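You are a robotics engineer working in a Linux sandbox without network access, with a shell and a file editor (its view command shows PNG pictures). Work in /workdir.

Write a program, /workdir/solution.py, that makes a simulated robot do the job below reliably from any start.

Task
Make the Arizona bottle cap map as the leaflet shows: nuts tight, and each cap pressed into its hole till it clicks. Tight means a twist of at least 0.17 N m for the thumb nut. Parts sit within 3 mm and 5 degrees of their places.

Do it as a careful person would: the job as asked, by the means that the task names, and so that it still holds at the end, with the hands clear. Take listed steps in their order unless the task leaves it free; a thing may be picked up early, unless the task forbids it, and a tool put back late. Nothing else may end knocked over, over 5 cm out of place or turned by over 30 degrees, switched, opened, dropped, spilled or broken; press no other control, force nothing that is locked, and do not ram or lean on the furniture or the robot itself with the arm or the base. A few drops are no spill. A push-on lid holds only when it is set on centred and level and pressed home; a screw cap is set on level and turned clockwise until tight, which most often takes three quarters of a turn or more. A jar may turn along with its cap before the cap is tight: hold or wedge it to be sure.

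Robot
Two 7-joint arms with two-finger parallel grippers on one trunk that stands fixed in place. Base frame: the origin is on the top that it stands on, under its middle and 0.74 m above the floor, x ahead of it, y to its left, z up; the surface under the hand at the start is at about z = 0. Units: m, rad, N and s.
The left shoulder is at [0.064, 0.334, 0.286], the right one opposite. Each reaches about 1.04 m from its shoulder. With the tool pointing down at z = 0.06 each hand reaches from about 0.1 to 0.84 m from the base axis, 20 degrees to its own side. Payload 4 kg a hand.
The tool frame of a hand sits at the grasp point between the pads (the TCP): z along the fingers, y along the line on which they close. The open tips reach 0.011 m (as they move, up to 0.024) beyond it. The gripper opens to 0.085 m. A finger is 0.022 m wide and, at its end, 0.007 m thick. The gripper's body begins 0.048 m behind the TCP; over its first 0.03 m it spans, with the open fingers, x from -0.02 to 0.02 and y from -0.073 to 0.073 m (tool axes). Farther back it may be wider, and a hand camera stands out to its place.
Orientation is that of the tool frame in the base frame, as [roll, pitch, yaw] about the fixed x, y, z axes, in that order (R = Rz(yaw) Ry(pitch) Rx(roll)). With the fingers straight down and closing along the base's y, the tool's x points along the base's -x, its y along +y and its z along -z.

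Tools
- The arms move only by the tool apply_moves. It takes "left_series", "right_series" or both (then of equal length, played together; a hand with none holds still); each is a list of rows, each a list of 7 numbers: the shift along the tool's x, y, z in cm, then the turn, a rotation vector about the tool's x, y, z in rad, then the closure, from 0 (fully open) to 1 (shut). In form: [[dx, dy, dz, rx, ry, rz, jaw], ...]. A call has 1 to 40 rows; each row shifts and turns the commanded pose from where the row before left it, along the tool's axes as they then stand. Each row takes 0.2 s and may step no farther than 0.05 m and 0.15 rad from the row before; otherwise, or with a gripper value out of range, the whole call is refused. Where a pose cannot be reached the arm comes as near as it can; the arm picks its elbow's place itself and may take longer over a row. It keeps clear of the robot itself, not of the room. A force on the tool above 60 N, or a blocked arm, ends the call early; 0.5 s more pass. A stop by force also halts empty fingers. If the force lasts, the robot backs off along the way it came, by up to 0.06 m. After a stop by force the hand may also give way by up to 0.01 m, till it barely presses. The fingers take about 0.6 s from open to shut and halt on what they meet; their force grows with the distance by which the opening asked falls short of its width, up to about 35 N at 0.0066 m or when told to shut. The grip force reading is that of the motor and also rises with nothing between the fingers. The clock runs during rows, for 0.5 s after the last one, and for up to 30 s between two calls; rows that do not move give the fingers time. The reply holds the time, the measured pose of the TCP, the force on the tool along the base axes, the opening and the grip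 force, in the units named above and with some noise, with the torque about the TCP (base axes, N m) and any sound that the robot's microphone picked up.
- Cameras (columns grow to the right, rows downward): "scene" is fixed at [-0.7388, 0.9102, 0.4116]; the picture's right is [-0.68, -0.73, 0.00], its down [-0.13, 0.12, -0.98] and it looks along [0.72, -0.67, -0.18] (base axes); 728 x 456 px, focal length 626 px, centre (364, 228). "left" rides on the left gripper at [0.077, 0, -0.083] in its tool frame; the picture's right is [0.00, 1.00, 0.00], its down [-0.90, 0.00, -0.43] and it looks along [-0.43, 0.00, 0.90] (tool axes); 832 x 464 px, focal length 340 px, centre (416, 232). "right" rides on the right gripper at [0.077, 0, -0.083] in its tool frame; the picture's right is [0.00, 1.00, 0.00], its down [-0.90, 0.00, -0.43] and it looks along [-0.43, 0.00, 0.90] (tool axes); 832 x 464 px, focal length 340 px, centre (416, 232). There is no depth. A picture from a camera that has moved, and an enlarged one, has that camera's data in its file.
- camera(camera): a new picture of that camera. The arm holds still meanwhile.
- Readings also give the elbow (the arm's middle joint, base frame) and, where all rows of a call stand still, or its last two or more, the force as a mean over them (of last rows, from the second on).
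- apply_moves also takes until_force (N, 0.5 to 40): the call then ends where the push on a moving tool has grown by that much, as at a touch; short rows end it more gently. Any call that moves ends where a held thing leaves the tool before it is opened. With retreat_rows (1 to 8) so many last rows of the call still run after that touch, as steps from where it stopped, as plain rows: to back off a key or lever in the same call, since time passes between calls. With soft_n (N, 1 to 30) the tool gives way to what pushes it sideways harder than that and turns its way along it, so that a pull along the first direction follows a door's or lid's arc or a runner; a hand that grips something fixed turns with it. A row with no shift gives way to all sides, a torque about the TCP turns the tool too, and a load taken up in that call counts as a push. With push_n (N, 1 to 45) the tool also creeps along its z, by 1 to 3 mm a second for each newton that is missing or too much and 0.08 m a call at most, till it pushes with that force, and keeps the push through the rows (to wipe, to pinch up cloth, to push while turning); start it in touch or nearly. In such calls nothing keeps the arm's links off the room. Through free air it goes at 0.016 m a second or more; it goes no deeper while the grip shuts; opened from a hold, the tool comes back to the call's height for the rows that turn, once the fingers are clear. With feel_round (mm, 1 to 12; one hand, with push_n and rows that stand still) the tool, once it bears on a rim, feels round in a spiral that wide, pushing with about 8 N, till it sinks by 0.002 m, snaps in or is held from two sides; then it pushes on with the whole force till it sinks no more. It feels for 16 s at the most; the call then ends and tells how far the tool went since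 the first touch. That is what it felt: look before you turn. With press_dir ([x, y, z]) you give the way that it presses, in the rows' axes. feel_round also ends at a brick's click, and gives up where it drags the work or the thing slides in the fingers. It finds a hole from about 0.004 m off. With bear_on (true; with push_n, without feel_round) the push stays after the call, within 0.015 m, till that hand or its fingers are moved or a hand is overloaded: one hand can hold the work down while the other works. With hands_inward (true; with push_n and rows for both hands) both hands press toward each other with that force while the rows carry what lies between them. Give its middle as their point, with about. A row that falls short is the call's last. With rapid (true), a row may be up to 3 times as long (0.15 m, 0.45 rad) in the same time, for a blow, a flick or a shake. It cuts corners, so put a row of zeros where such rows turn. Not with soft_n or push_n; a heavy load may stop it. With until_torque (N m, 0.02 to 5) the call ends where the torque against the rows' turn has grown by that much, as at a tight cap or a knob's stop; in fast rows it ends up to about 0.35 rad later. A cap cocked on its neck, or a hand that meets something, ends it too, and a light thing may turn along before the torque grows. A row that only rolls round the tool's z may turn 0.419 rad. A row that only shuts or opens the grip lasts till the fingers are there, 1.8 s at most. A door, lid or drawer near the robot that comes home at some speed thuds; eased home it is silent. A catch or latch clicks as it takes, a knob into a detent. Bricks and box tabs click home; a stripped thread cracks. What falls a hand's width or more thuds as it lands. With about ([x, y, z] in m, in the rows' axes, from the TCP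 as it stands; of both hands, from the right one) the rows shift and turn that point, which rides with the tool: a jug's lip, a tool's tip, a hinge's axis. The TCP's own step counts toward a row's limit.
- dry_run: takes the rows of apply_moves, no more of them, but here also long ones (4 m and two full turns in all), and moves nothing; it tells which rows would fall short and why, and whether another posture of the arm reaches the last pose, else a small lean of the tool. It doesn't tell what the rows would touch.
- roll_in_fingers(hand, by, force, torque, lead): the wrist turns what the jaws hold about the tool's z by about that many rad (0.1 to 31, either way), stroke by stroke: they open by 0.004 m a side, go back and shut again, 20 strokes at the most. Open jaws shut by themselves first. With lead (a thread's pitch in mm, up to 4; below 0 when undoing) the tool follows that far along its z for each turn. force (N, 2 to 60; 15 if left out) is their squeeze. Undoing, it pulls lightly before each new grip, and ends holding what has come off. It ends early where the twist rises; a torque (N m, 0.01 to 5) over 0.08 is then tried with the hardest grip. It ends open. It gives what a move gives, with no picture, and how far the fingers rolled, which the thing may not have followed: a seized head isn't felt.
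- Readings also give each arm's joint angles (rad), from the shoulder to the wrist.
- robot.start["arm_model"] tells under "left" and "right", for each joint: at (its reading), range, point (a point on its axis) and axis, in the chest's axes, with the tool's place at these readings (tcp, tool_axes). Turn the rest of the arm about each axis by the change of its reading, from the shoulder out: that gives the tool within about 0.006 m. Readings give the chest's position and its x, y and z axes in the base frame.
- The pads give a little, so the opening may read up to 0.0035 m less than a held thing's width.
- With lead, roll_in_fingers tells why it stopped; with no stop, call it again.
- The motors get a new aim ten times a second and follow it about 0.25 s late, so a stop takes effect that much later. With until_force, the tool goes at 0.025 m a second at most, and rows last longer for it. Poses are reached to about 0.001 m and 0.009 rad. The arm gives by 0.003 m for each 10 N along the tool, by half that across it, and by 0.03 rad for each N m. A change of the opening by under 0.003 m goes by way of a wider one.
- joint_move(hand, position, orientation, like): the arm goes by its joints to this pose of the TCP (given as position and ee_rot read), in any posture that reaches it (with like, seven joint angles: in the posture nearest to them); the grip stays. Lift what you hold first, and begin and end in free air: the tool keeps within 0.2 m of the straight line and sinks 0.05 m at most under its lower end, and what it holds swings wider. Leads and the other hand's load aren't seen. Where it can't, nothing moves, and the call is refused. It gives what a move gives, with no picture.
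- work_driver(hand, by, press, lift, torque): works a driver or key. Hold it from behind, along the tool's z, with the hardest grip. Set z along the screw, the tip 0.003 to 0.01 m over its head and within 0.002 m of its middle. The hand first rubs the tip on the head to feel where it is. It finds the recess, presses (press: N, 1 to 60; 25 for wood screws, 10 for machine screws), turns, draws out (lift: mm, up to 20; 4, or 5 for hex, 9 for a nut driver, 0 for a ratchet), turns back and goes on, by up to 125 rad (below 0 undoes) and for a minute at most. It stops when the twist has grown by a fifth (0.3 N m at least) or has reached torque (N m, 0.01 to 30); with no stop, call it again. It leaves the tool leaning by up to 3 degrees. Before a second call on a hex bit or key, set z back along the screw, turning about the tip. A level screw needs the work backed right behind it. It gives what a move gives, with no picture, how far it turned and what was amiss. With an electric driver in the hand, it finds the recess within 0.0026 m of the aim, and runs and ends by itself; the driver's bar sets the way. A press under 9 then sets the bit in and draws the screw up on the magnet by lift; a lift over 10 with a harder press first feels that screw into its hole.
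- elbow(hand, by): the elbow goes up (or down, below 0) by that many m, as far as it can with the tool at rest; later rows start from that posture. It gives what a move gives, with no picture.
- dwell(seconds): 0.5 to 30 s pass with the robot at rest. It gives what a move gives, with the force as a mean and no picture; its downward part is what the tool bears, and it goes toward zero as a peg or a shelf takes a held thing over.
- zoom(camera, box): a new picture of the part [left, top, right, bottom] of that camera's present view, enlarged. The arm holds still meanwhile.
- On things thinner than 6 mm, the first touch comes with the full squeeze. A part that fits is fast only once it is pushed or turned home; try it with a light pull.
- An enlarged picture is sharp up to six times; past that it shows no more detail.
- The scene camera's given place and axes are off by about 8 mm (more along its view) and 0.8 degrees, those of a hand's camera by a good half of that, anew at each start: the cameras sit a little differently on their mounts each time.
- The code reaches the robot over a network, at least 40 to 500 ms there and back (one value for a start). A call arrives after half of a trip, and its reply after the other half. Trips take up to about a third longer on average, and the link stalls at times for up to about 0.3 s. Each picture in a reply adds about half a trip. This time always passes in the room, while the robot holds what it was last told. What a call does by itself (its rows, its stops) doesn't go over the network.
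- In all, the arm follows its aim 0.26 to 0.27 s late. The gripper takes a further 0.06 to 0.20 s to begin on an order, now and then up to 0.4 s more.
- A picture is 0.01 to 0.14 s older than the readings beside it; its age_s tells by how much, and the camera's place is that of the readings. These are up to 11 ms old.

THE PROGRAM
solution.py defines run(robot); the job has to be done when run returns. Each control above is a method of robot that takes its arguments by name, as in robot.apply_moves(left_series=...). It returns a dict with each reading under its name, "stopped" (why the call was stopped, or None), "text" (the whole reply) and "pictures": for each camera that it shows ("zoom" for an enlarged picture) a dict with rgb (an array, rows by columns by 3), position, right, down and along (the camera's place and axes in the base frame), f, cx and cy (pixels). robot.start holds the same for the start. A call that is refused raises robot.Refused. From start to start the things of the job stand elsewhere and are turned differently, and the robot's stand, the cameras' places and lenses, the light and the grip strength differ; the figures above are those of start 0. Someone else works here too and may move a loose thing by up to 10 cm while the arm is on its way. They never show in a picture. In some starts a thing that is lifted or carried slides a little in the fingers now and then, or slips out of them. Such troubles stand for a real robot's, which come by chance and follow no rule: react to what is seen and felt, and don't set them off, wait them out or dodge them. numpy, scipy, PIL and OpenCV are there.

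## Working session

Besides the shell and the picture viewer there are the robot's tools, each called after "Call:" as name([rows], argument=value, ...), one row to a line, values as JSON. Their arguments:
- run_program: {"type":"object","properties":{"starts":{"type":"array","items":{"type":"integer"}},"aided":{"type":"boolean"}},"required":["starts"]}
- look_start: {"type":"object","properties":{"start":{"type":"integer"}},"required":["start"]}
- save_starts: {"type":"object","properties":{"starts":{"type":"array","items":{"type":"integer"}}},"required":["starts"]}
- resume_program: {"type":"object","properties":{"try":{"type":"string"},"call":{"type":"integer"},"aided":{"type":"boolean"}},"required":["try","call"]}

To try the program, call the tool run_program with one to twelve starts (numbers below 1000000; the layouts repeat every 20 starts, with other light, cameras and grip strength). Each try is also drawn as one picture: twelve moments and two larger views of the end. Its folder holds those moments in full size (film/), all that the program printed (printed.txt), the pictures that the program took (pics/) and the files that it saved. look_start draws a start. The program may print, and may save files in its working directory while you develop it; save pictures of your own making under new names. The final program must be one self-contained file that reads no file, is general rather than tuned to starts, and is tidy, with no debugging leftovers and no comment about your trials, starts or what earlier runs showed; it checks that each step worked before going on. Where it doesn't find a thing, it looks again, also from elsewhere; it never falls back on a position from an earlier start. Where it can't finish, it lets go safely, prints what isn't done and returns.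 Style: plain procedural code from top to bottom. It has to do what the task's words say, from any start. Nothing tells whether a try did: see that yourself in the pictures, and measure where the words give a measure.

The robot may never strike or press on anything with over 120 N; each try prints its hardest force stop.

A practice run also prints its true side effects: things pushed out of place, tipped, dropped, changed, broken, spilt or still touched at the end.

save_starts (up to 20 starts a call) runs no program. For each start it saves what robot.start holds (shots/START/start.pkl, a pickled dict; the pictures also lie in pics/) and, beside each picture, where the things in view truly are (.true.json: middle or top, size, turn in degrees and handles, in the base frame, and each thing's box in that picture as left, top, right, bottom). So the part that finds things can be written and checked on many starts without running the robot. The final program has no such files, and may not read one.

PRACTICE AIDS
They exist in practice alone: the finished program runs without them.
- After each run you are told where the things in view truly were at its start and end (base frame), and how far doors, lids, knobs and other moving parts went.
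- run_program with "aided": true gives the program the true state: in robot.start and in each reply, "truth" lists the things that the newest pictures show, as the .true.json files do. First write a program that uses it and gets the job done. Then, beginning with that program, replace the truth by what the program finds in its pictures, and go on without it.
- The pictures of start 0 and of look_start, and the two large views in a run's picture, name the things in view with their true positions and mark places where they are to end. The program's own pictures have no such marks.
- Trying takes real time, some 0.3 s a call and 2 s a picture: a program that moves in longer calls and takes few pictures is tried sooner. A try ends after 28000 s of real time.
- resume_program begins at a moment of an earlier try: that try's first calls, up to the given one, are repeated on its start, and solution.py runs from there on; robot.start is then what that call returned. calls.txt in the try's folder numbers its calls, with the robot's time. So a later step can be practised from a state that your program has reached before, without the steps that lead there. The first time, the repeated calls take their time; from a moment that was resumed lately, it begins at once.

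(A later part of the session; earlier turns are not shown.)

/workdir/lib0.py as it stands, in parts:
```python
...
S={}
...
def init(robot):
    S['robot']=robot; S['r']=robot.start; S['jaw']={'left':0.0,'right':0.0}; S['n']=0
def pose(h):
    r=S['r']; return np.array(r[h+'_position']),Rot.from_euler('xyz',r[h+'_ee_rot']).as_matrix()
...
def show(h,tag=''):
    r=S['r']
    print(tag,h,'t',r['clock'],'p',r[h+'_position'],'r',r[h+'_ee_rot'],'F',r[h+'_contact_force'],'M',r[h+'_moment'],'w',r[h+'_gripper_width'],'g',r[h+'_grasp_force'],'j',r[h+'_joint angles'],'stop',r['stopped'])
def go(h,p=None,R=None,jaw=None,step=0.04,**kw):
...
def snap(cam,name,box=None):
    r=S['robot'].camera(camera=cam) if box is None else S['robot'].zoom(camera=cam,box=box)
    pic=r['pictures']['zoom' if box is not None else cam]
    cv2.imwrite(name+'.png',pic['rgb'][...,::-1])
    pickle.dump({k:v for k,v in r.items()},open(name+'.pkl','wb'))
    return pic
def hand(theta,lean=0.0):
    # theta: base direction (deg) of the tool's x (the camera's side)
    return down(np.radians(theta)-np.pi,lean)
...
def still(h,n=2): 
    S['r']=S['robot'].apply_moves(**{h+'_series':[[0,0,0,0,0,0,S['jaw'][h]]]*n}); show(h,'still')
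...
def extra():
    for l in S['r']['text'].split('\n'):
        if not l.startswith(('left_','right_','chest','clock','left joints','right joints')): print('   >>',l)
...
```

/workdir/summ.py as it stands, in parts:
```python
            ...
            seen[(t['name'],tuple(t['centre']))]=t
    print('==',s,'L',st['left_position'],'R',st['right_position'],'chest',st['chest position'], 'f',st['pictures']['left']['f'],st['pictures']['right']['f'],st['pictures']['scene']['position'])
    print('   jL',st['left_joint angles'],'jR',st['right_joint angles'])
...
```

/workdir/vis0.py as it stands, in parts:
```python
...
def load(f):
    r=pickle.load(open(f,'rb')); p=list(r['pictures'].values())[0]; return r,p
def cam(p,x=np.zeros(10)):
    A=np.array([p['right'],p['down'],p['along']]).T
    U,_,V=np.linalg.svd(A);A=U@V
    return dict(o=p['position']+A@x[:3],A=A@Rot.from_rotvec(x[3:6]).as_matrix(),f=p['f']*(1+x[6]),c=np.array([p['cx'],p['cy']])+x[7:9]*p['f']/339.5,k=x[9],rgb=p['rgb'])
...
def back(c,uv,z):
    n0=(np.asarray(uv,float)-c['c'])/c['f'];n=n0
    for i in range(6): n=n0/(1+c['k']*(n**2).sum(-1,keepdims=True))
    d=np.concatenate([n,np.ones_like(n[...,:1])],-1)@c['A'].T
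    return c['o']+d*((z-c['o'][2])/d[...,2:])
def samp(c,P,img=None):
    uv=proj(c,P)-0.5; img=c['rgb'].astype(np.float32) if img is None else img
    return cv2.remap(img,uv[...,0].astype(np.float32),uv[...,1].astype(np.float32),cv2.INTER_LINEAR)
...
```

```bash
cd /workdir; d=runs/006_start5; head -75 $d/printed.txt | grep -v 'so far' | sed 's/ M \[[^]]*\]//; s/; the commanded pose.*//' | cut -c1-250
```

```text
go [0.36 0.42 0.3 ] left t 2.6 p [0.3595, 0.4195, 0.299] r [-3.141, -0.002, -2.269] F [-0.2, 0.5, -0.5] w 0.0852 g 0.1 j [-0.318, 0.035, -0.023, 1.854, 0.0, 1.255, 2.564] stop None
go [ 0.586 -0.182  0.15 ] right t 5.8 p [0.5856, -0.1815, 0.1494] r [-3.138, -0.002, 1.572] F [0.4, -0.2, -0.6] w 0.0344 g 0.1 j [-0.03, 0.775, -0.565, 1.353, 0.422, 1.138, 0.988] stop None
   err mm [  0.4  -0.5 -92.4] mrad [-4. -2.  1.]
   err mm [ 0.2 -4.5 -9.1] mrad [ 31. -37.  21.]
   err mm [ 0.5 -1.9 -7.3] mrad [ 41. -18.  19.]
   err mm [ 0.3 -2.4 -7. ] mrad [ 29. -21.  12.]
fine right t 9.8 p [0.5816, -0.1837, 0.0607] r [3.14, 0.007, 1.581] F [-20.8, 2.9, 39.2] w 0.0344 g 0.1 j [-0.003, 0.88, -0.503, 1.463, 0.492, 0.929, 0.934] stop None
   err mm [  4.4   1.7 -33.7] mrad [ 2.  7. 10.]
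   err mm [ -3.3  -2.8 -33.8] mrad [ 64. -29.  35.]
   err mm [  3.6  -6.9 -20.4] mrad [ 67. -47.  30.]
   err mm [  1.1  -5.9 -24.9] mrad [ 83. -47.  40.]
fine right t 14.0 p [0.5819, -0.1758, 0.0485] r [3.081, -0.04, 1.601] F [-20.0, 0.4, 35.8] w 0.0344 g 0.1 j [-0.017, 0.867, -0.497, 1.548, 0.508, 0.784, 0.93] stop None
rel right t 15.5 p [0.5808, -0.1765, 0.0469] r [3.081, -0.036, 1.599] F [-20.6, 2.3, 33.1] w 0.0 g 17.3 j [-0.016, 0.867, -0.494, 1.552, 0.511, 0.78, 0.925] stop None
go [ 0.5808 -0.1765  0.1469] right t 16.8 p [0.593, -0.1791, 0.1238] r [-3.108, 0.024, 1.546] F [-0.3, 0.6, -0.4] w 0.0 g 17.2 j [0.017, 0.834, -0.511, 1.302, 0.419, 1.15, 0.972] stop None
go [0.4236 0.0273 0.1539] right t 19.8 p [0.4289, 0.0256, 0.1556] r [-3.14, 0.023, 2.784] F [6.9, -3.5, -0.5] w 0.0 g 16.6 j [0.311, 0.777, -0.84, 1.489, 0.632, 1.154, 1.515] stop None
   err mm [ -5.3   1.7 -55.7] mrad [-2. 23. -9.]
   err mm [ 5.2 -2.2  0.4] mrad [  4. -21.   6.]
   err mm [-0.1  0.8  0.7] mrad [-9. -9.  1.]
   err mm [-0.2 -1.1  0.1] mrad [ 2.  2. -1.]
fine right t 23.8 p [0.4233, 0.0268, 0.1] r [3.14, 0.002, 2.792] F [0.3, -0.2, 0.4] w 0.0 g 17.3 j [0.325, 0.846, -0.798, 1.559, 0.677, 1.028, 1.478] stop None
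rel right t 28.2 p [0.4234, 0.0268, 0.0708] r [3.14, 0.002, 2.792] F [-0.6, -1.1, 1.5] w 0.0 g 16.7 j [0.34, 0.887, -0.764, 1.583, 0.712, 0.967, 1.454] stop stopped in row 18 (right hand): the force on the tool changed by as much as was asked
   >> stopped in row 18 (right hand): the force on the tool changed by as much as was asked
bottom z [0.4303 0.0298 0.0239]
rel right t 29.7 p [0.4235, 0.0266, 0.0706] r [3.138, 0.002, 2.791] F [-0.2, -1.1, -1.1] w 0.0346 g 0.1 j [0.339, 0.887, -0.764, 1.585, 0.712, 0.963, 1.452] stop None
go [0.4235 0.0266 0.1706] right t 31.2 p [0.424, 0.0273, 0.1709] r [3.138, 0.002, 2.791] F [0.3, 0.3, -0.4] w 0.0346 g 0.0 j [0.302, 0.756, -0.853, 1.47, 0.593, 1.182, 1.548] stop None
go [ 0.313 -0.27   0.15 ] right t 33.9 p [0.3135, -0.2707, 0.1514] r [-3.138, -0.004, 2.274] F [0.4, -0.7, 0.1] w 0.0346 g 0.1 j [-0.569, 0.26, -0.93, 2.279, 0.309, 0.735, 1.695] stop None
   err mm [ -0.5   0.7 -84.4] mrad [-4. -4.  5.]
   err mm [0.1 0.  1. ] mrad [-4.  1.  0.]
   err mm [-0.9 -0.4 -0.3] mrad [-2.  5.  0.]
   err mm [ 0.3  0.1 -0.3] mrad [11. -0.  0.]
fine right t 37.9 p [0.3124, -0.2703, 0.0674] r [-3.138, -0.003, 2.27] F [-0.7, -0.3, -0.3] w 0.0346 g 0.1 j [-0.243, 0.475, -0.609, 2.409, 0.679, 0.426, 1.325] stop None
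   err mm [  0.6   0.3 -30.4] mrad [-4. -3.  1.]
   err mm [-0.2 -1.2  1.7] mrad [ 0. -0.  0.]
   err mm [-0.7  0.9 -1.2] mrad [ 0.  4. -2.]
   err mm [0.6 0.3 0.3] mrad [-0.  2.  0.]
fine right t 41.7 p [0.3136, -0.2702, 0.0367] r [3.138, -0.005, 2.267] F [0.9, 0.1, 0.4] w 0.0346 g 0.0 j [-0.099, 0.548, -0.422, 2.442, 0.838, 0.283, 1.185] stop None
rel right t 43.2 p [0.3131, -0.2706, 0.0365] r [-3.141, -0.005, 2.269] F [-1.7, -2.3, -0.6] w 0.0168 g 20.8 j [-0.099, 0.548, -0.421, 2.442, 0.838, 0.284, 1.185] stop None
go [ 0.3131 -0.2706  0.1365] right t 44.6 p [0.3131, -0.2696, 0.1368] r [-3.141, -0.005, 2.269] F [0.2, 0.6, 0.0] w 0.0168 g 20.4 j [-0.543, 0.305, -0.923, 2.307, 0.382, 0.684, 1.609] stop None
go [0.4327 0.1688 0.1335] right t 48.5 p [0.4334, 0.1675, 0.1324] r [3.141, -0.002, 2.791] F [-1.5, 0.3, -0.3] w 0.0168 g 20.8 j [0.63, 1.009, -0.759, 1.014, 0.642, 1.328, 1.515] stop None
   err mm [ -0.7   1.3 -52.9] mrad [ 1. -2. -2.]
   err mm [-1.3 -0.4 -0.2] mrad [ 1. -2. -4.]
   err mm [ 1.3  0.2 -1. ] mrad [-6.  3.  7.]
   err mm [-0.8 -0.4  0.6] mrad [ 4. -5. -7.]
fine right t 52.2 p [0.4317, 0.1689, 0.0799] r [3.138, 0.008, 2.794] F [-0.2, 0.4, 0.3] w 0.0168 g 21.1 j [0.628, 1.068, -0.747, 1.08, 0.695, 1.222, 1.471] stop None
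rel right t 54.4 p [0.4317, 0.1688, 0.0731] r [3.138, 0.007, 2.794] F [-0.3, 0.5, 0.7] w 0.0168 g 20.2 j [0.628, 1.075, -0.744, 1.086, 0.696, 1.21, 1.47] stop stopped in row 6 (right hand): the force on the tool changed by as much as was asked
   >> stopped in row 6 (right hand): the force on the tool changed by as much as was asked
bottom z [0.4313 0.1693 0.0466]
rel right t 55.7 p [0.4317, 0.1689, 0.0731] r [3.138, 0.007, 2.794] F [0.4, 0.4, -1.0] w 0.0352 g 0.0 j [0.628, 1.075, -0.744, 1.086, 0.696, 1.21, 1.468] stop None
go [0.4317 0.1689 0.1731] right t 57.0 p [0.4329, 0.1683, 0.1739] r [3.136, 0.007, 2.794] F [0.0, -0.2, -1.1] w 0.0352 g 0.1 j [0.641, 0.967, -0.775, 0.958, 0.63, 1.412, 1.536] stop None
go [ 0.2688 -0.4035  0.15  ] right t 61.4 p [0.3046, -0.268, 0.1585] r [3.134, -0.265, 2.814] F [-0.8, -0.1, 0.1] w 0.034 g 0.1 j [-0.723, 0.529, -1.133, 2.115, 0.346, 1.021, 2.196] stop stopped in row 13 (right hand): the arm was blocked (upper arm 
   err mm [ -35.8 -135.5  -99. ] mrad [ 1. 85. 21.]
   err mm [ -31.  -115.2  -84. ] mrad [-9. 78. 27.]
   err mm [-24.8 -93.3 -69.3] mrad [-16.  64.  30.]
   err mm [-25.3 -88.5 -66.5] mrad [-27.  71.  34.]
fine right t 66.3 p [0.2934, -0.3187, 0.1232] r [-3.122, -0.27, 2.842] F [-1.1, 0.7, -0.3] w 0.034 g 0.0 j [-0.756, 0.553, -0.997, 2.19, 0.424, 0.939, 2.314] stop stopped in row 2 (right hand): the arm was blocked (upper arm on something outside)
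   err mm [-24.6 -84.8 -93.7] mrad [-35.  80.  46.]
   err mm [-24.7 -79.4 -89.7] mrad [-44.  89.  50.]
   err mm [-25.9 -75.6 -87.2] mrad [-49. 100.  60.]
   err mm [-26.6 -71.4 -84.5] mrad [-56. 107.  62.]
fine right t 70.6 p [0.2961, -0.3368, 0.1111] r [-3.096, -0.238, 2.859] F [0.3, 0.3, 0.3] w 0.034 g 0.1 j [-0.747, 0.557, -0.955, 2.215, 0.496, 0.899, 2.307] stop stopped in row 2 (right hand): the arm was blocked (upper arm on something outside)
rel right t 72.1 p [0.2961, -0.3367, 0.1111] r [-3.096, -0.238, 2.859] F [-0.8, -0.3, 0.5] w 0.0001 g 17.0 j [-0.747, 0.557, -0.956, 2.215, 0.496, 0.899, 2.307] stop None
   >> the right upper arm leant on something, up to 5 N
go [ 0.2961 -0.3367  0.2111] right t 73.4 p [0.2967, -0.3377, 0.2107] r [-3.096, -0.236, 2.859] F [-0.1, 0.4, 0.0] w 0.0001 g 16.4 j [-0.983, 0.346, -1.171, 2.054, 0.267, 1.199, 2.532] stop None
go [0.3072 0.0964 0.2181] right t 77.0 p [0.3065, 0.0967, 0.2205] r [-3.136, -0.354, 1.745] F [0.2, 0.2, -0.5] w 0.0001 g 16.4 j [0.377, 0.468, -0.712, 1.747, 0.08, 0.768, 0.7] stop None
   err mm [  0.7  -0.3 -56.4] mrad [-5. -4. -0.]
   err mm [ 0.4 -0.1  0.5] mrad [6. 1. 3.]
   err mm [ 0.  -0.2 -0.2] mrad [-2.  3.  1.]
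```

View /workdir/runs/006_start5/film.png

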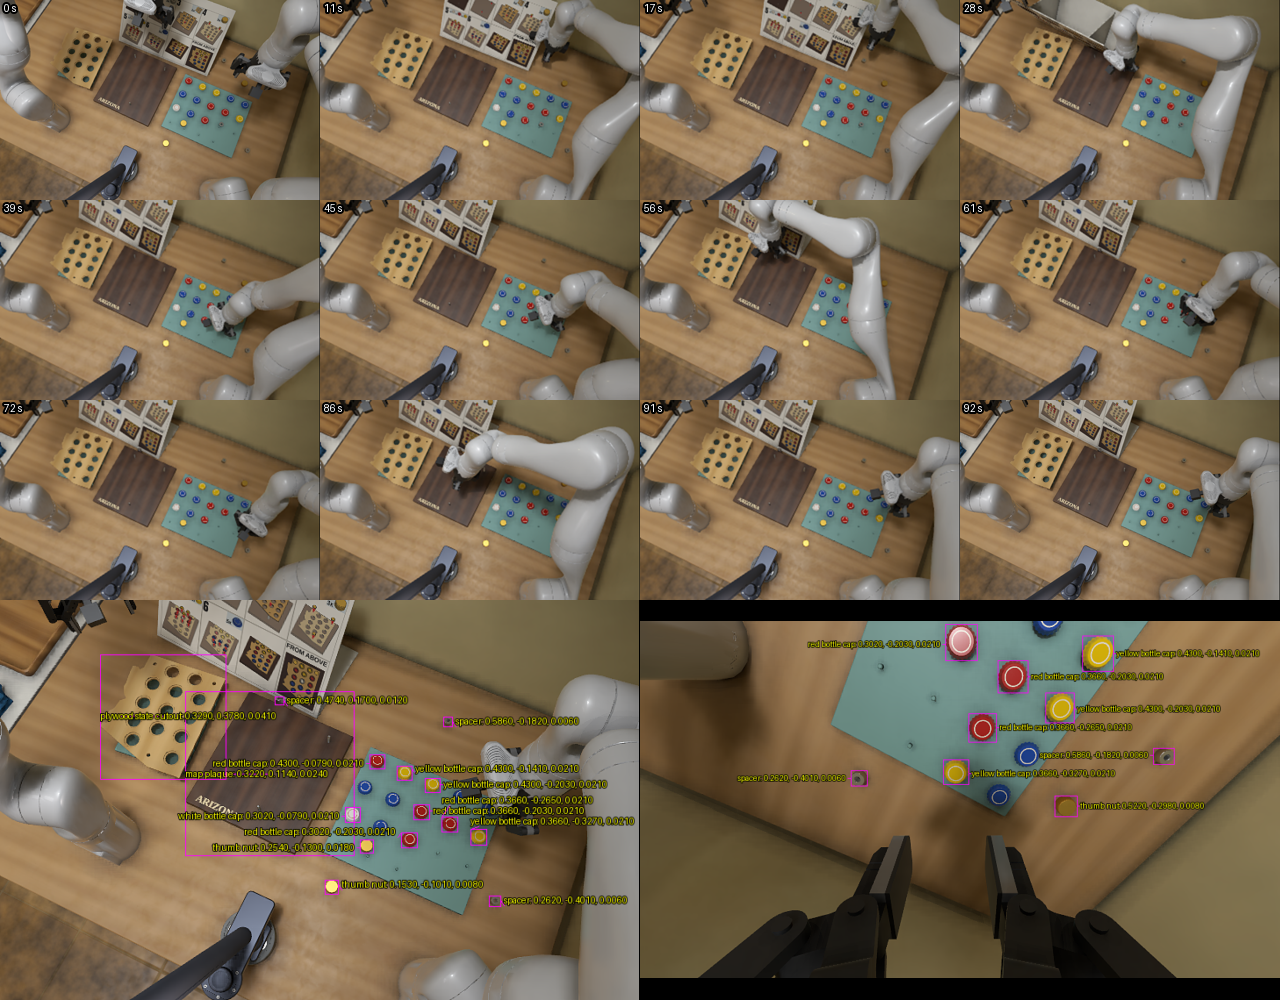

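```bash
cd /workdir; cat > e5.py <<'E'
def run(robot):
    init(robot)
    h='right'
    def step(rows,**kw):
        p0,R0=pose(h); t0=S['r']['clock']
        S['r']=robot.apply_moves(right_series=[[float(v) for v in r] for r in rows],**kw)
        p1,R1=pose(h); a=np.array(rows,float).sum(0)
        return np.r_[1000*R0.T@(p1-p0)-10*a[:3],1000*(Rot.from_matrix(R0.T@R1).as_rotvec()-a[3:6])]
    go(h,[0.4,-0.2,0.25],hand(130))
    np.set_printoptions(linewidth=200,suppress=True)
    for name,row,kw in [('t0.1',[0.01,0,0,0,0,0],{}),('t0.3',[0.03,0,0,0,0,0],{}),('t1',[0.1,0,0,0,0,0],{}),('t3',[0.3,0,0,0,0,0],{}),('t10',[1,0,0,0,0,0],{}),('z10',[0,0,1,0,0,0],{}),('z3',[0,0,0.3,0,0,0],{}),
        ('t0.5uf',[0.05,0,0,0,0,0],dict(until_force=5)),('z10uf',[0,0,1,0,0,0],dict(until_force=5)),('z10soft',[0,0,1,0,0,0],dict(soft_n=3)),('r2',[0,0,0,0.002,0,0],{}),('r10',[0,0,0,0.01,0,0],{}),('r50',[0,0,0,0,0,0.05],{})]:
        E=np.array([step([[*(np.array(row)*(-1)**i),0]],**kw) for i in range(8)])
        print(name,'sd',np.sqrt((E**2).mean(0)).round(2),'cum sd',np.cumsum(E,0).std(0).round(2),'x',E[:,0].round(1))
    show(h)
    for by in (0.1,0.1,-0.05):
        S['r']=robot.elbow(hand=h,by=by); show(h,'elbow'); extra(); print(S['r']['right_elbow'])
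    S['r']=robot.joint_move(hand=h,position=[0.4,-0.2,0.25],orientation=[3.1416,0,2.27],like=[-0.36,0.2,0,1.9,0,1.0,1.9]); show(h,'jm');extra(); print(S['r']['right_elbow'])
    for p in ([0.4,-0.2,0.15],[0.35,-0.3,0.1],[0.35,-0.4,0.1],[0.35,-0.2,0.15],[0.3,0.1,0.15],[0.4,-0.3,0.1]):
        go(h,p,hand(130)); print(S['r']['right_elbow'])
E
cat lib0.py e5.py > solution.py
```

```text
(no output)
```

Call:
run_program(starts=[5], aided=true)

```text
start 5: the program ran to its end; ended at 119 s after 115 calls; force stops 0; side effects: none; picture: runs/007_start5/film.png
truly, at the start (base frame, m): map plaque middle [0.325, 0.113, 0.024], turned -91.0 degrees; plywood state cutout middle [0.329, 0.378, 0.041], turned -85.0 degrees; spacer middle [0.262, -0.401, 0.006], turned -81.0 degrees; spacer middle [0.313, -0.27, 0.016], turned 101.0 degrees; spacer middle [0.586, -0.182, 0.006], turned -130.0 degrees; thumb nut middle [0.253, -0.132, 0.018], turned 137.0 degrees; thumb nut middle [0.153, -0.101, 0.008], turned -142.0 degrees; thumb nut middle [0.522, -0.298, 0.008], turned 142.0 degrees; yellow bottle cap middle [0.429, -0.143, 0.021], turned 0.0 degrees; yellow bottle cap middle [0.365, -0.329, 0.021], turned 0.0 degrees; red bottle cap middle [0.429, -0.081, 0.021], turned 0.0 degrees; yellow bottle cap middle [0.429, -0.205, 0.021], turned 0.0 degrees; red bottle cap middle [0.301, -0.205, 0.021], turned 0.0 degrees; red bottle cap middle [0.365, -0.205, 0.021], turned 0.0 degrees; white bottle cap middle [0.301, -0.081, 0.021], turned 0.0 degrees; red bottle cap middle [0.365, -0.267, 0.021], turned 0.0 degrees
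truly, at the end (base frame, m): map plaque middle [0.325, 0.113, 0.024], turned -91.0 degrees; plywood state cutout middle [0.329, 0.378, 0.041], turned -85.0 degrees; spacer middle [0.262, -0.401, 0.006], turned -81.0 degrees; spacer middle [0.313, -0.27, 0.016], turned 101.0 degrees; spacer middle [0.586, -0.182, 0.006], turned -130.0 degrees; thumb nut middle [0.253, -0.132, 0.018], turned 137.0 degrees; thumb nut middle [0.153, -0.101, 0.008], turned -142.0 degrees; thumb nut middle [0.522, -0.298, 0.008], turned 142.0 degrees; yellow bottle cap middle [0.429, -0.143, 0.021], turned 0.0 degrees; yellow bottle cap middle [0.365, -0.329, 0.021], turned 0.0 degrees; red bottle cap middle [0.429, -0.081, 0.021], turned 0.0 degrees; yellow bottle cap middle [0.429, -0.205, 0.021], turned 0.0 degrees; red bottle cap middle [0.301, -0.205, 0.021], turned 0.0 degrees; red bottle cap middle [0.365, -0.205, 0.021], turned 0.0 degrees; white bottle cap middle [0.301, -0.081, 0.021], turned 0.0 degrees; red bottle cap middle [0.365, -0.267, 0.021], turned 0.0 degrees
.5, 0.0] M [-0.01, 0.01, -0.01] w 0.0851 g 0.0 j [-0.386, 0.337, -0.977, 1.808, 0.307, 1.155, 1.576] stop None
elbow right t 98.1 p [0.4001, -0.1993, 0.2504] r [3.14, 0.002, 2.269] F [-0.4, 0.0, -0.8] M [-0.04, -0.03, -0.01] w 0.0851 g 0.1 j [-0.274, 0.288, -0.81, 1.812, 0.232, 1.136, 1.656] stop None
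   >> right hand out of reach, approached as far as the arm can: row 1
[0.1708, -0.37, 0.6922]
elbow right t 99.7 p [0.4001, -0.1993, 0.2505] r [3.14, 0.002, 2.269] F [0.6, 0.0, -0.8] M [0.0, -0.01, 0.03] w 0.0851 g 0.1 j [-0.037, 0.232, -0.49, 1.819, 0.122, 1.119, 1.772] stop None
   >> right hand out of reach, approached as far as the arm can: row 1
[0.1562, -0.3425, 0.6952]
elbow right t 102.3 p [0.3999, -0.1996, 0.2504] r [3.14, 0.002, 2.269] F [-0.1, 0.8, 0.2] M [0.0, 0.03, 0.01] w 0.0851 g 0.1 j [-0.559, 0.539, -1.374, 1.806, 0.559, 1.269, 1.3] stop None
[0.2354, -0.4518, 0.6482]
jm right t 105.8 p [0.3997, -0.1999, 0.2503] r [3.141, 0.0, 2.271] F [0.0, 0.7, 0.4] M [-0.06, 0.04, -0.01] w 0.0851 g 0.0 j [0.058, 0.218, -0.37, 1.822, 0.087, 1.117, 1.813] stop None
[0.1471, -0.3306, 0.6995]
go [ 0.4  -0.2   0.15] right t 107.1 p [0.3999, -0.1994, 0.1502] r [-3.14, 0.0, 2.272] F [0.0, 0.3, 1.0] M [-0.04, -0.02, -0.02] w 0.0851 g 0.1 j [0.098, 0.372, -0.346, 2.0, 0.175, 0.799, 1.728] stop None
[0.2121, -0.3193, 0.6798]
go [ 0.35 -0.3   0.1 ] right t 108.6 p [0.3495, -0.3008, 0.0996] r [3.14, -0.002, 2.263] F [-0.6, -0.9, 0.8] M [0.04, 0.0, 0.02] w 0.0851 g 0.0 j [-0.155, 0.356, -0.311, 2.288, 0.211, 0.522, 1.941] stop None
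[0.2015, -0.3581, 0.6796]
go [ 0.35 -0.4   0.1 ] right t 109.9 p [0.3508, -0.4007, 0.0996] r [3.14, 0.003, 2.274] F [-0.6, 0.2, -0.4] M [-0.02, 0.02, -0.01] w 0.0851 g 0.2 j [-0.469, 0.363, -0.284, 2.269, 0.201, 0.527, 2.302] stop None
[0.1911, -0.405, 0.6792]
go [ 0.35 -0.2   0.15] right t 111.9 p [0.3512, -0.198, 0.1499] r [-3.142, 0.0, 2.27] F [0.9, 0.3, -0.1] M [0.02, 0.0, -0.03] w 0.0851 g 0.0 j [0.093, 0.291, -0.403, 2.133, 0.168, 0.747, 1.667] stop None
[0.1798, -0.3252, 0.6904]
go [0.3  0.1  0.15] right t 115.0 p [0.3012, 0.0999, 0.1493] r [-3.14, 0.002, 2.264] F [-0.3, 0.6, 0.4] M [-0.01, 0.0, 0.03] w 0.0851 g 0.2 j [0.817, 0.627, -0.386, 1.569, 0.267, 1.0, 0.981] stop None
[0.2355, -0.1541, 0.6281]
go [ 0.4 -0.3  0.1] right t 118.7 p [0.3994, -0.3012, 0.0998] r [-3.141, -0.004, 2.267] F [-0.3, 0.5, -0.7] M [0.04, -0.01, -0.03] w 0.0851 g 0.1 j [-0.208, 0.443, -0.375, 2.138, 0.276, 0.606, 1.904] stop None
[0.2336, -0.3762, 0.6683]
```

```bash
cd /workdir; d=runs/007_start5; grep ' sd ' $d/printed.txt
```

```text
t0.1 sd [0.1  0.05 0.18 0.71 0.   0.71] cum sd [0.05 0.   0.   0.   0.   0.  ] x [ 0.1  0.1 -0.1  0.1 -0.1  0.1 -0.1  0.1]
t0.3 sd [0.3  0.05 0.55 0.   0.   0.  ] cum sd [0.17 0.03 0.48 0.   0.   0.  ] x [-0.1  0.3 -0.3  0.4 -0.4  0.2 -0.2  0.3]
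t1 sd [0.14 0.39 0.71 1.09 0.   0.  ] cum sd [0.08 0.22 0.36 0.72 0.   0.  ] x [-0.3  0.2 -0.1 -0.2  0.   0.1  0.  -0. ]
t3 sd [0.56 0.7  0.18 1.09 0.   0.  ] cum sd [0.34 0.36 0.12 0.72 0.   0.  ] x [ 0.3 -0.6 -0.4  0.8 -0.4  0.7 -0.8  0.3]
t10 sd [0.78 0.73 0.26 0.   3.39 0.01] cum sd [0.46 0.38 0.19 0.   1.85 0.  ] x [-0.2 -0.4  1.6 -1.1 -0.1  0.2  0.5 -0.7]
z10 sd [0.43 0.55 0.25 2.19 1.87 0.  ] cum sd [0.22 0.32 0.27 1.09 1.   0.  ] x [ 0.6 -0.4  0.3 -0.2  0.4 -0.4  0.4 -0.6]
z3 sd [0.54 0.54 0.38 2.19 0.   0.  ] cum sd [0.36 0.34 0.23 1.09 0.   0.  ] x [ 0.2 -0.4  0.2  1.  -1.  -0.2  0.3 -0.1]
t0.5uf sd [0.65 0.31 0.57 0.77 0.   0.  ] cum sd [0.4  0.19 0.36 0.72 0.   0.  ] x [-0.4  0.5  0.6 -0.7  0.7 -0.7  0.8 -0.7]
z10uf sd [0.25 0.39 0.49 2.04 2.   0.  ] cum sd [0.28 0.27 0.31 1.09 1.   0.  ] x [ 0.2 -0.2  0.3  0.3  0.1 -0.1  0.2 -0.4]
z10soft sd [0.35 0.53 0.43 2.19 0.   0.  ] cum sd [0.2  0.33 0.34 1.09 0.   0.  ] x [-0.4  0.6 -0.4 -0.   0.3 -0.3 -0.   0.3]
r2 sd [0.05 0.05 0.   2.   0.   0.  ] cum sd [0.03 0.03 0.   1.   0.   0.  ] x [-0.1  0.1  0.  -0.1  0.1  0.   0.   0. ]
r10 sd [0.21 0.63 0.18 1.41 2.65 0.01] cum sd [0.12 0.66 0.16 0.75 1.39 0.  ] x [-0.5  0.1 -0.   0.2 -0.1  0.1 -0.1  0.1]
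r50 sd [0.3  0.34 0.39 1.23 0.53 3.67] cum sd [0.24 0.51 0.28 0.75 0.34 2.22] x [-0.3  0.5  0.2 -0.2  0.4 -0.3  0.1 -0.2]
```

```bash
cd /workdir
python3 - <<'E'
import cv2,numpy as np
ims=[cv2.imread(f'shots/{s}/pics/000_scene.png') for s in (14,16,0,8)]
o=[]
for im in ims:
    im=cv2.resize(im,None,fx=1.25,fy=1.25,interpolation=cv2.INTER_CUBIC)
    for x in range(0,728,100): cv2.putText(im,str(x),(int(x*1.25),10),0,0.4,(0,255,0));cv2.line(im,(int(x*1.25),0),(int(x*1.25),20),(0,255,0))
    o.append(im)
cv2.imwrite('v/a.png',np.vstack([np.hstack(o[:2]),np.hstack(o[2:])]))
E
```

```text
(no output)
```

View /workdir/v/a.png

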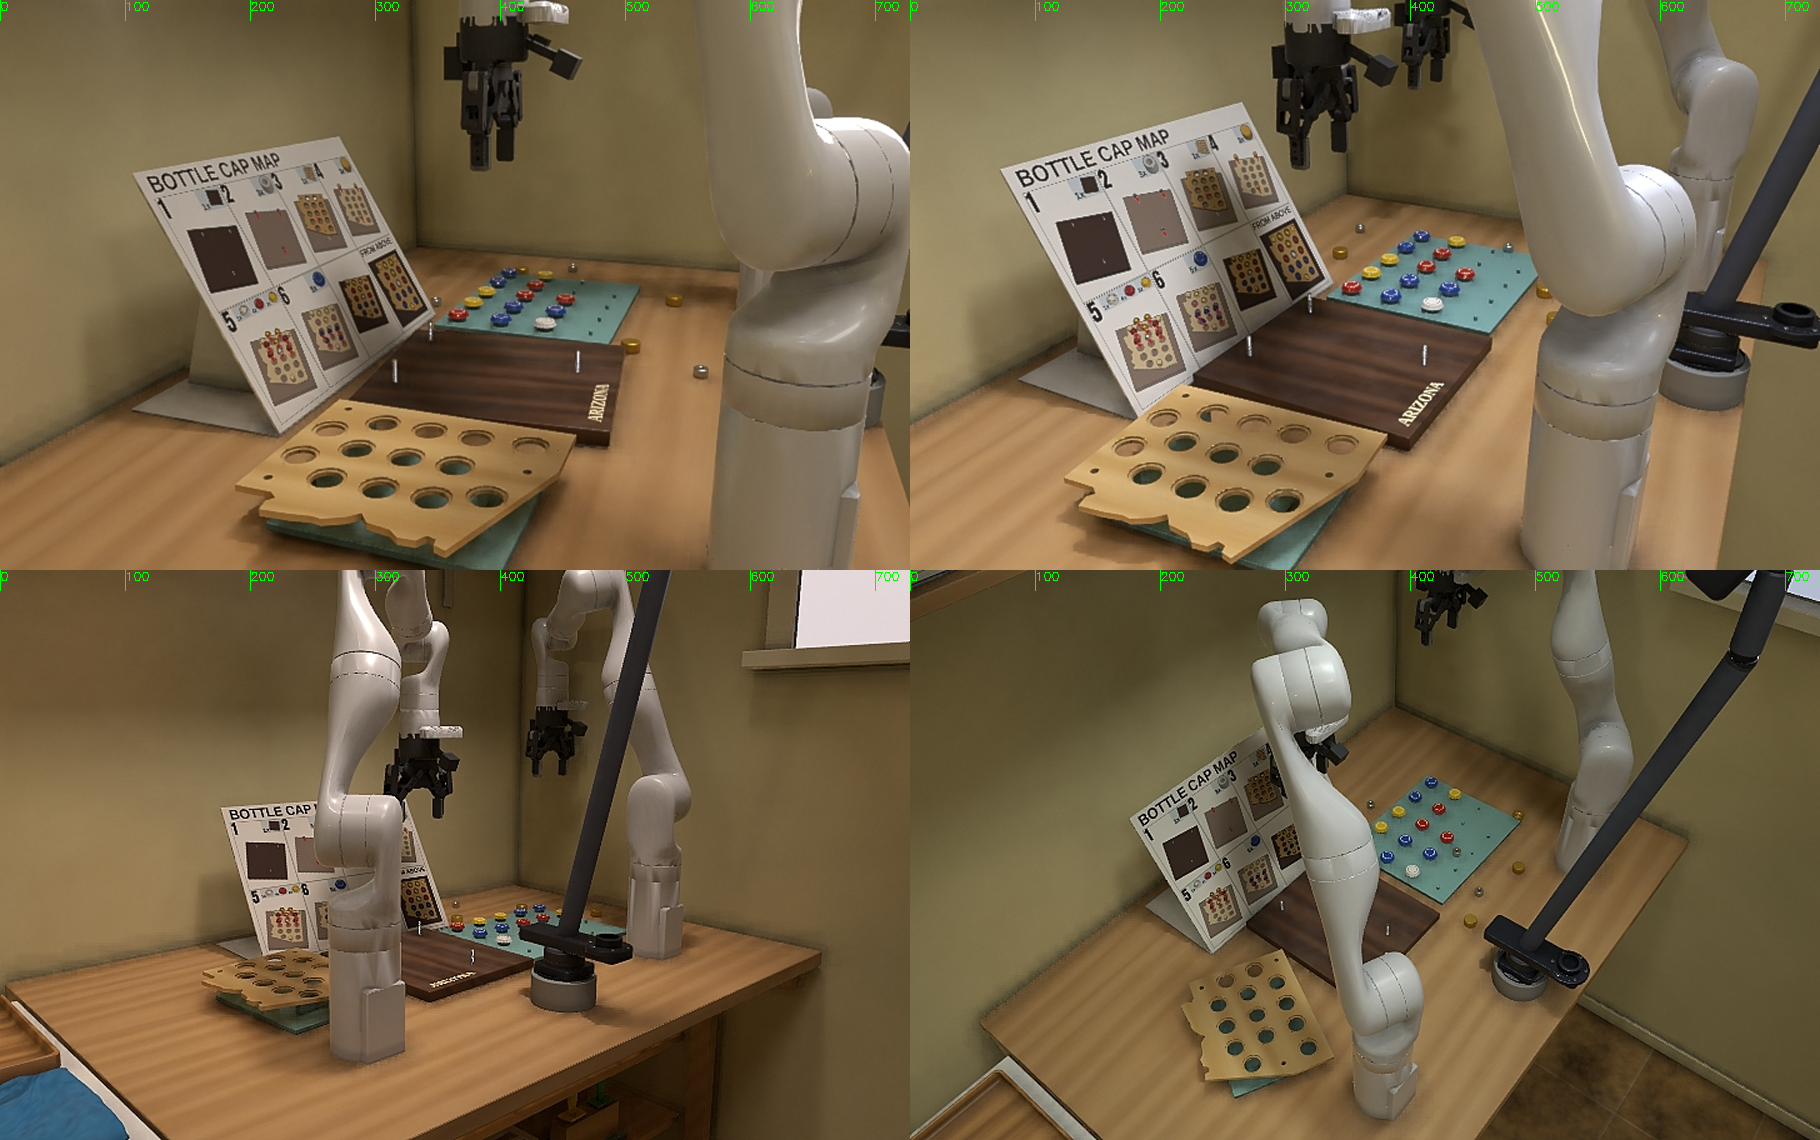

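```bash
cd /workdir; cat > m3.py <<'E'
from vis0 import *
def sc(s): return cam(pickle.load(open(f'shots/{s}/start.pkl','rb'))['pictures']['scene'])
def onplane(c,uv,ax,val):
    d=back(c,uv,c['o'][2]-1)-c['o']; 
    return (c['o']+d*(val-c['o'][ax])/d[ax]).round(3)
for s,off,bl,br,tl,tr,bb,cor in [(14,(0,0),(280,435),(443,314),(133,173),(340,137),(131,410),(417,246)),(16,(910,0),(1137,419),(1337,280),(1001,169),(1243,102),(1017,378),(1347,195))]:
    c=sc(s);f=lambda p:(np.array(p)-off)/1.25
    a=back(c,f(bl),0);b=back(c,f(br),0)
    print(s,a.round(3),b.round(3),onplane(c,f(tl),1,a[1]),onplane(c,f(tr),1,b[1]),back(c,f(bb),0).round(3),'corner',back(c,f(cor),0).round(3))
c=sc(0);f=lambda p:(np.array(p)-(0,570))/1.25
for p in [(570,925),(660,572),(522,932),(628,950),(563,985),(600,780)]: print(onplane(c,f(p),1,0))
c=sc(8);f=lambda p:(np.array(p)-(910,570))/1.25
for p in [(1532,940),(1745,660),(1490,925),(1583,975)]: print(onplane(c,f(p),1,0))
print(back(c,f((1395,707)),0),back(c,f((1688,842)),0),back(c,f((982,1022)),0))
E
python3 m3.py
cat > e6.py <<'E'
def run(robot):
    init(robot)
    go('right',[0.4,-0.4,0.33],hand(130))
    c=robot.start['pictures']['scene']
    for k,(th,j) in enumerate([(196,0),(286,0),(286,0.6)]):
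        go('left',[0.36,0.10,0.10],hand(th),jaw=j); still('left')
        pickle.dump(S['r'],open('h%d_r.pkl'%k,'wb'))
        q=(np.array([0.36,0.10,0.22])-c['position']); u=364+626*(q@c['right'])/(q@c['along']);v=228+626*(q@c['down'])/(q@c['along'])
        snap('scene','h%d'%k,[u-200,max(0,v-125),u+200,max(0,v-125)+250])
E
cat lib0.py e6.py > solution.py
```

```text
14 [0.525 0.248 0.   ] [ 0.514 -0.194  0.   ] [0.677 0.248 0.262] [ 0.679 -0.194  0.263] [0.712 0.251 0.   ] corner [ 0.735 -0.62   0.   ]
16 [0.535 0.363 0.   ] [ 0.535 -0.075  0.   ] [0.682 0.363 0.262] [ 0.693 -0.075  0.259] [0.724 0.364 0.   ] corner [ 0.739 -0.47   0.   ]
[-0.012  0.     0.096]
[-0.143 -0.     0.591]
[0.085 0.    0.065]
[-0.118 -0.     0.081]
[-0.002  0.    -0.002]
[-0.059 -0.     0.319]
[-0.019  0.     0.135]
[-0.17   0.     0.733]
[0.061 0.    0.114]
[-0.117 -0.     0.121]
[ 0.67275268 -0.54669809  0.        ] [-0.11109447 -0.54178775  0.        ] [0.67838943 0.64595414 0.        ]
```

Call:
run_program(starts=[14], aided=true)

```text
start 14: the program ran to its end; ended at 11 s after 10 calls; force stops 0; side effects: none; picture: runs/008_start14/film.png
truly, at the start (base frame, m): map plaque middle [0.359, 0.06, 0.024], turned -84.0 degrees; plywood state cutout middle [0.346, 0.339, 0.041], turned -89.0 degrees; spacer middle [0.393, -0.493, 0.006], turned -8.0 degrees; spacer middle [0.137, -0.052, 0.006], turned 65.0 degrees; spacer middle [0.549, -0.215, 0.006], turned 86.0 degrees; thumb nut middle [0.23, -0.111, 0.008], turned 100.0 degrees; thumb nut middle [0.198, -0.34, 0.008], turned 113.0 degrees; thumb nut middle [0.473, -0.437, 0.008], turned -76.0 degrees; yellow bottle cap middle [0.479, -0.193, 0.021], turned 0.0 degrees; yellow bottle cap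 middle [0.415, -0.379, 0.021], turned 0.0 degrees; red bottle cap middle [0.479, -0.131, 0.021], turned 0.0 degrees; yellow bottle cap middle [0.479, -0.255, 0.021], turned 0.0 degrees; red bottle cap middle [0.351, -0.255, 0.021], turned 0.0 degrees; red bottle cap middle [0.415, -0.255, 0.021], turned 0.0 degrees; white bottle cap middle [0.351, -0.131, 0.021], turned 0.0 degrees; red bottle cap middle [0.415, -0.317, 0.021], turned 0.0 degrees
truly, at the end (base frame, m): map plaque middle [0.359, 0.06, 0.024], turned -84.0 degrees; plywood state cutout middle [0.346, 0.339, 0.041], turned -89.0 degrees; spacer middle [0.393, -0.493, 0.006], turned -8.0 degrees; spacer middle [0.137, -0.052, 0.006], turned 65.0 degrees; spacer middle [0.549, -0.215, 0.006], turned 86.0 degrees; thumb nut middle [0.23, -0.111, 0.008], turned 100.0 degrees; thumb nut middle [0.198, -0.34, 0.008], turned 113.0 degrees; thumb nut middle [0.473, -0.437, 0.008], turned -76.0 degrees; yellow bottle cap middle [0.479, -0.193, 0.021], turned 0.0 degrees; yellow bottle cap middle [0.415, -0.379, 0.021], turned 0.0 degrees; red bottle cap middle [0.479, -0.131, 0.021], turned 0.0 degrees; yellow bottle cap middle [0.479, -0.255, 0.021], turned 0.0 degrees; red bottle cap middle [0.351, -0.255, 0.021], turned 0.0 degrees; red bottle cap middle [0.415, -0.255, 0.021], turned 0.0 degrees; white bottle cap middle [0.351, -0.131, 0.021], turned 0.0 degrees; red bottle cap middle [0.415, -0.317, 0.021], turned 0.0 degrees
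go [ 0.4  -0.4   0.33] right t 2.0 p [0.4005, -0.3999, 0.3307] r [-3.14, 0.004, 2.266] F [0.7, 0.7, 0.4] M [0.0, 0.0, -0.03] w 0.0853 g 0.1 j [0.932, 0.59, 1.852, 1.712, -0.562, 1.604, -3.067] stop None
go [0.36 0.1  0.1 ] left t 3.6 p [0.36, 0.1007, 0.0999] r [-3.14, 0.002, -2.862] F [-0.1, 0.3, 0.5] M [-0.01, -0.01, -0.03] w 0.0854 g 0.0 j [0.688, 0.466, 0.052, 2.037, -0.04, 0.639, 2.253] stop None
still left t 4.5 p [0.3597, 0.1002, 0.1004] r [3.141, 0.0, -2.862] F [0.4, 0.3, 0.9] M [0.02, 0.02, -0.03] w 0.0854 g 0.1 j [0.689, 0.466, 0.052, 2.033, -0.04, 0.642, 2.251] stop None
go [0.36 0.1  0.1 ] left t 7.6 p [0.3595, 0.0999, 0.0999] r [3.14, -0.003, -1.292] F [-0.3, 0.3, -0.2] M [0.0, -0.01, 0.03] w 0.0854 g 0.2 j [1.007, 0.494, 0.489, 2.049, -0.367, 0.681, 1.011] stop None
still left t 8.6 p [0.3597, 0.0998, 0.0999] r [3.141, -0.003, -1.295] F [-0.5, -0.2, -0.1] M [-0.03, 0.01, 0.01] w 0.0854 g 0.1 j [1.007, 0.494, 0.487, 2.047, -0.365, 0.681, 1.012] stop None
go [0.36 0.1  0.1 ] left t 10.0 p [0.3604, 0.1001, 0.1] r [3.141, 0.0, -1.285] F [0.0, -0.2, 0.4] M [0.01, 0.01, -0.03] w 0.0345 g 0.1 j [1.011, 0.496, 0.49, 2.044, -0.363, 0.686, 1.0] stop None
still left t 11.0 p [0.3604, 0.1001, 0.1] r [3.141, 0.0, -1.285] F [0.3, 0.2, -0.5] M [-0.01, 0.03, 0.04] w 0.0345 g 0.1 j [1.011, 0.496, 0.49, 2.044, -0.363, 0.686, 1.0] stop None
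```

```bash
cd /workdir; cat > m4.py <<'E'
from vis0 import *
d='runs/008_start14';o=[]
for k,ax in ((0,0),(1,1),(2,1)):
    r=pickle.load(open(f'{d}/h{k}_r.pkl','rb'));c=cam(load(f'{d}/h{k}.pkl')[1])
    R=Rot.from_euler('xyz',r['left_ee_rot']).as_matrix();p=np.array(r['left_position'])
    a=np.arange(-0.13,0.13,0.0005);z=np.arange(-0.25,0.05,0.0005);Z,A=np.meshgrid(z,a,indexing='ij')
    im=samp(c,p+A[...,None]*R[:,ax]+Z[...,None]*R[:,2])[...,::-1]; im=(255*(im/255)**0.6).astype(np.uint8).copy()
    for v in range(-12,13,2): x=int((v/100+0.13)/0.0005);cv2.line(im,(x,0),(x,600),(0,200,0) if v else (0,0,255),1);cv2.putText(im,str(v),(x,590),0,0.35,(255,0,0))
    for v in range(-24,5,2): y=int((v/100+0.25)/0.0005);cv2.line(im,(0,y),(520,y),(0,200,0) if v else (0,0,255),1);cv2.putText(im,str(v),(0,y),0,0.35,(255,0,0))
    o.append(im)
cv2.imwrite('v/a.png',np.hstack(o))
E
python3 m4.py
```

```text
(no output)
```

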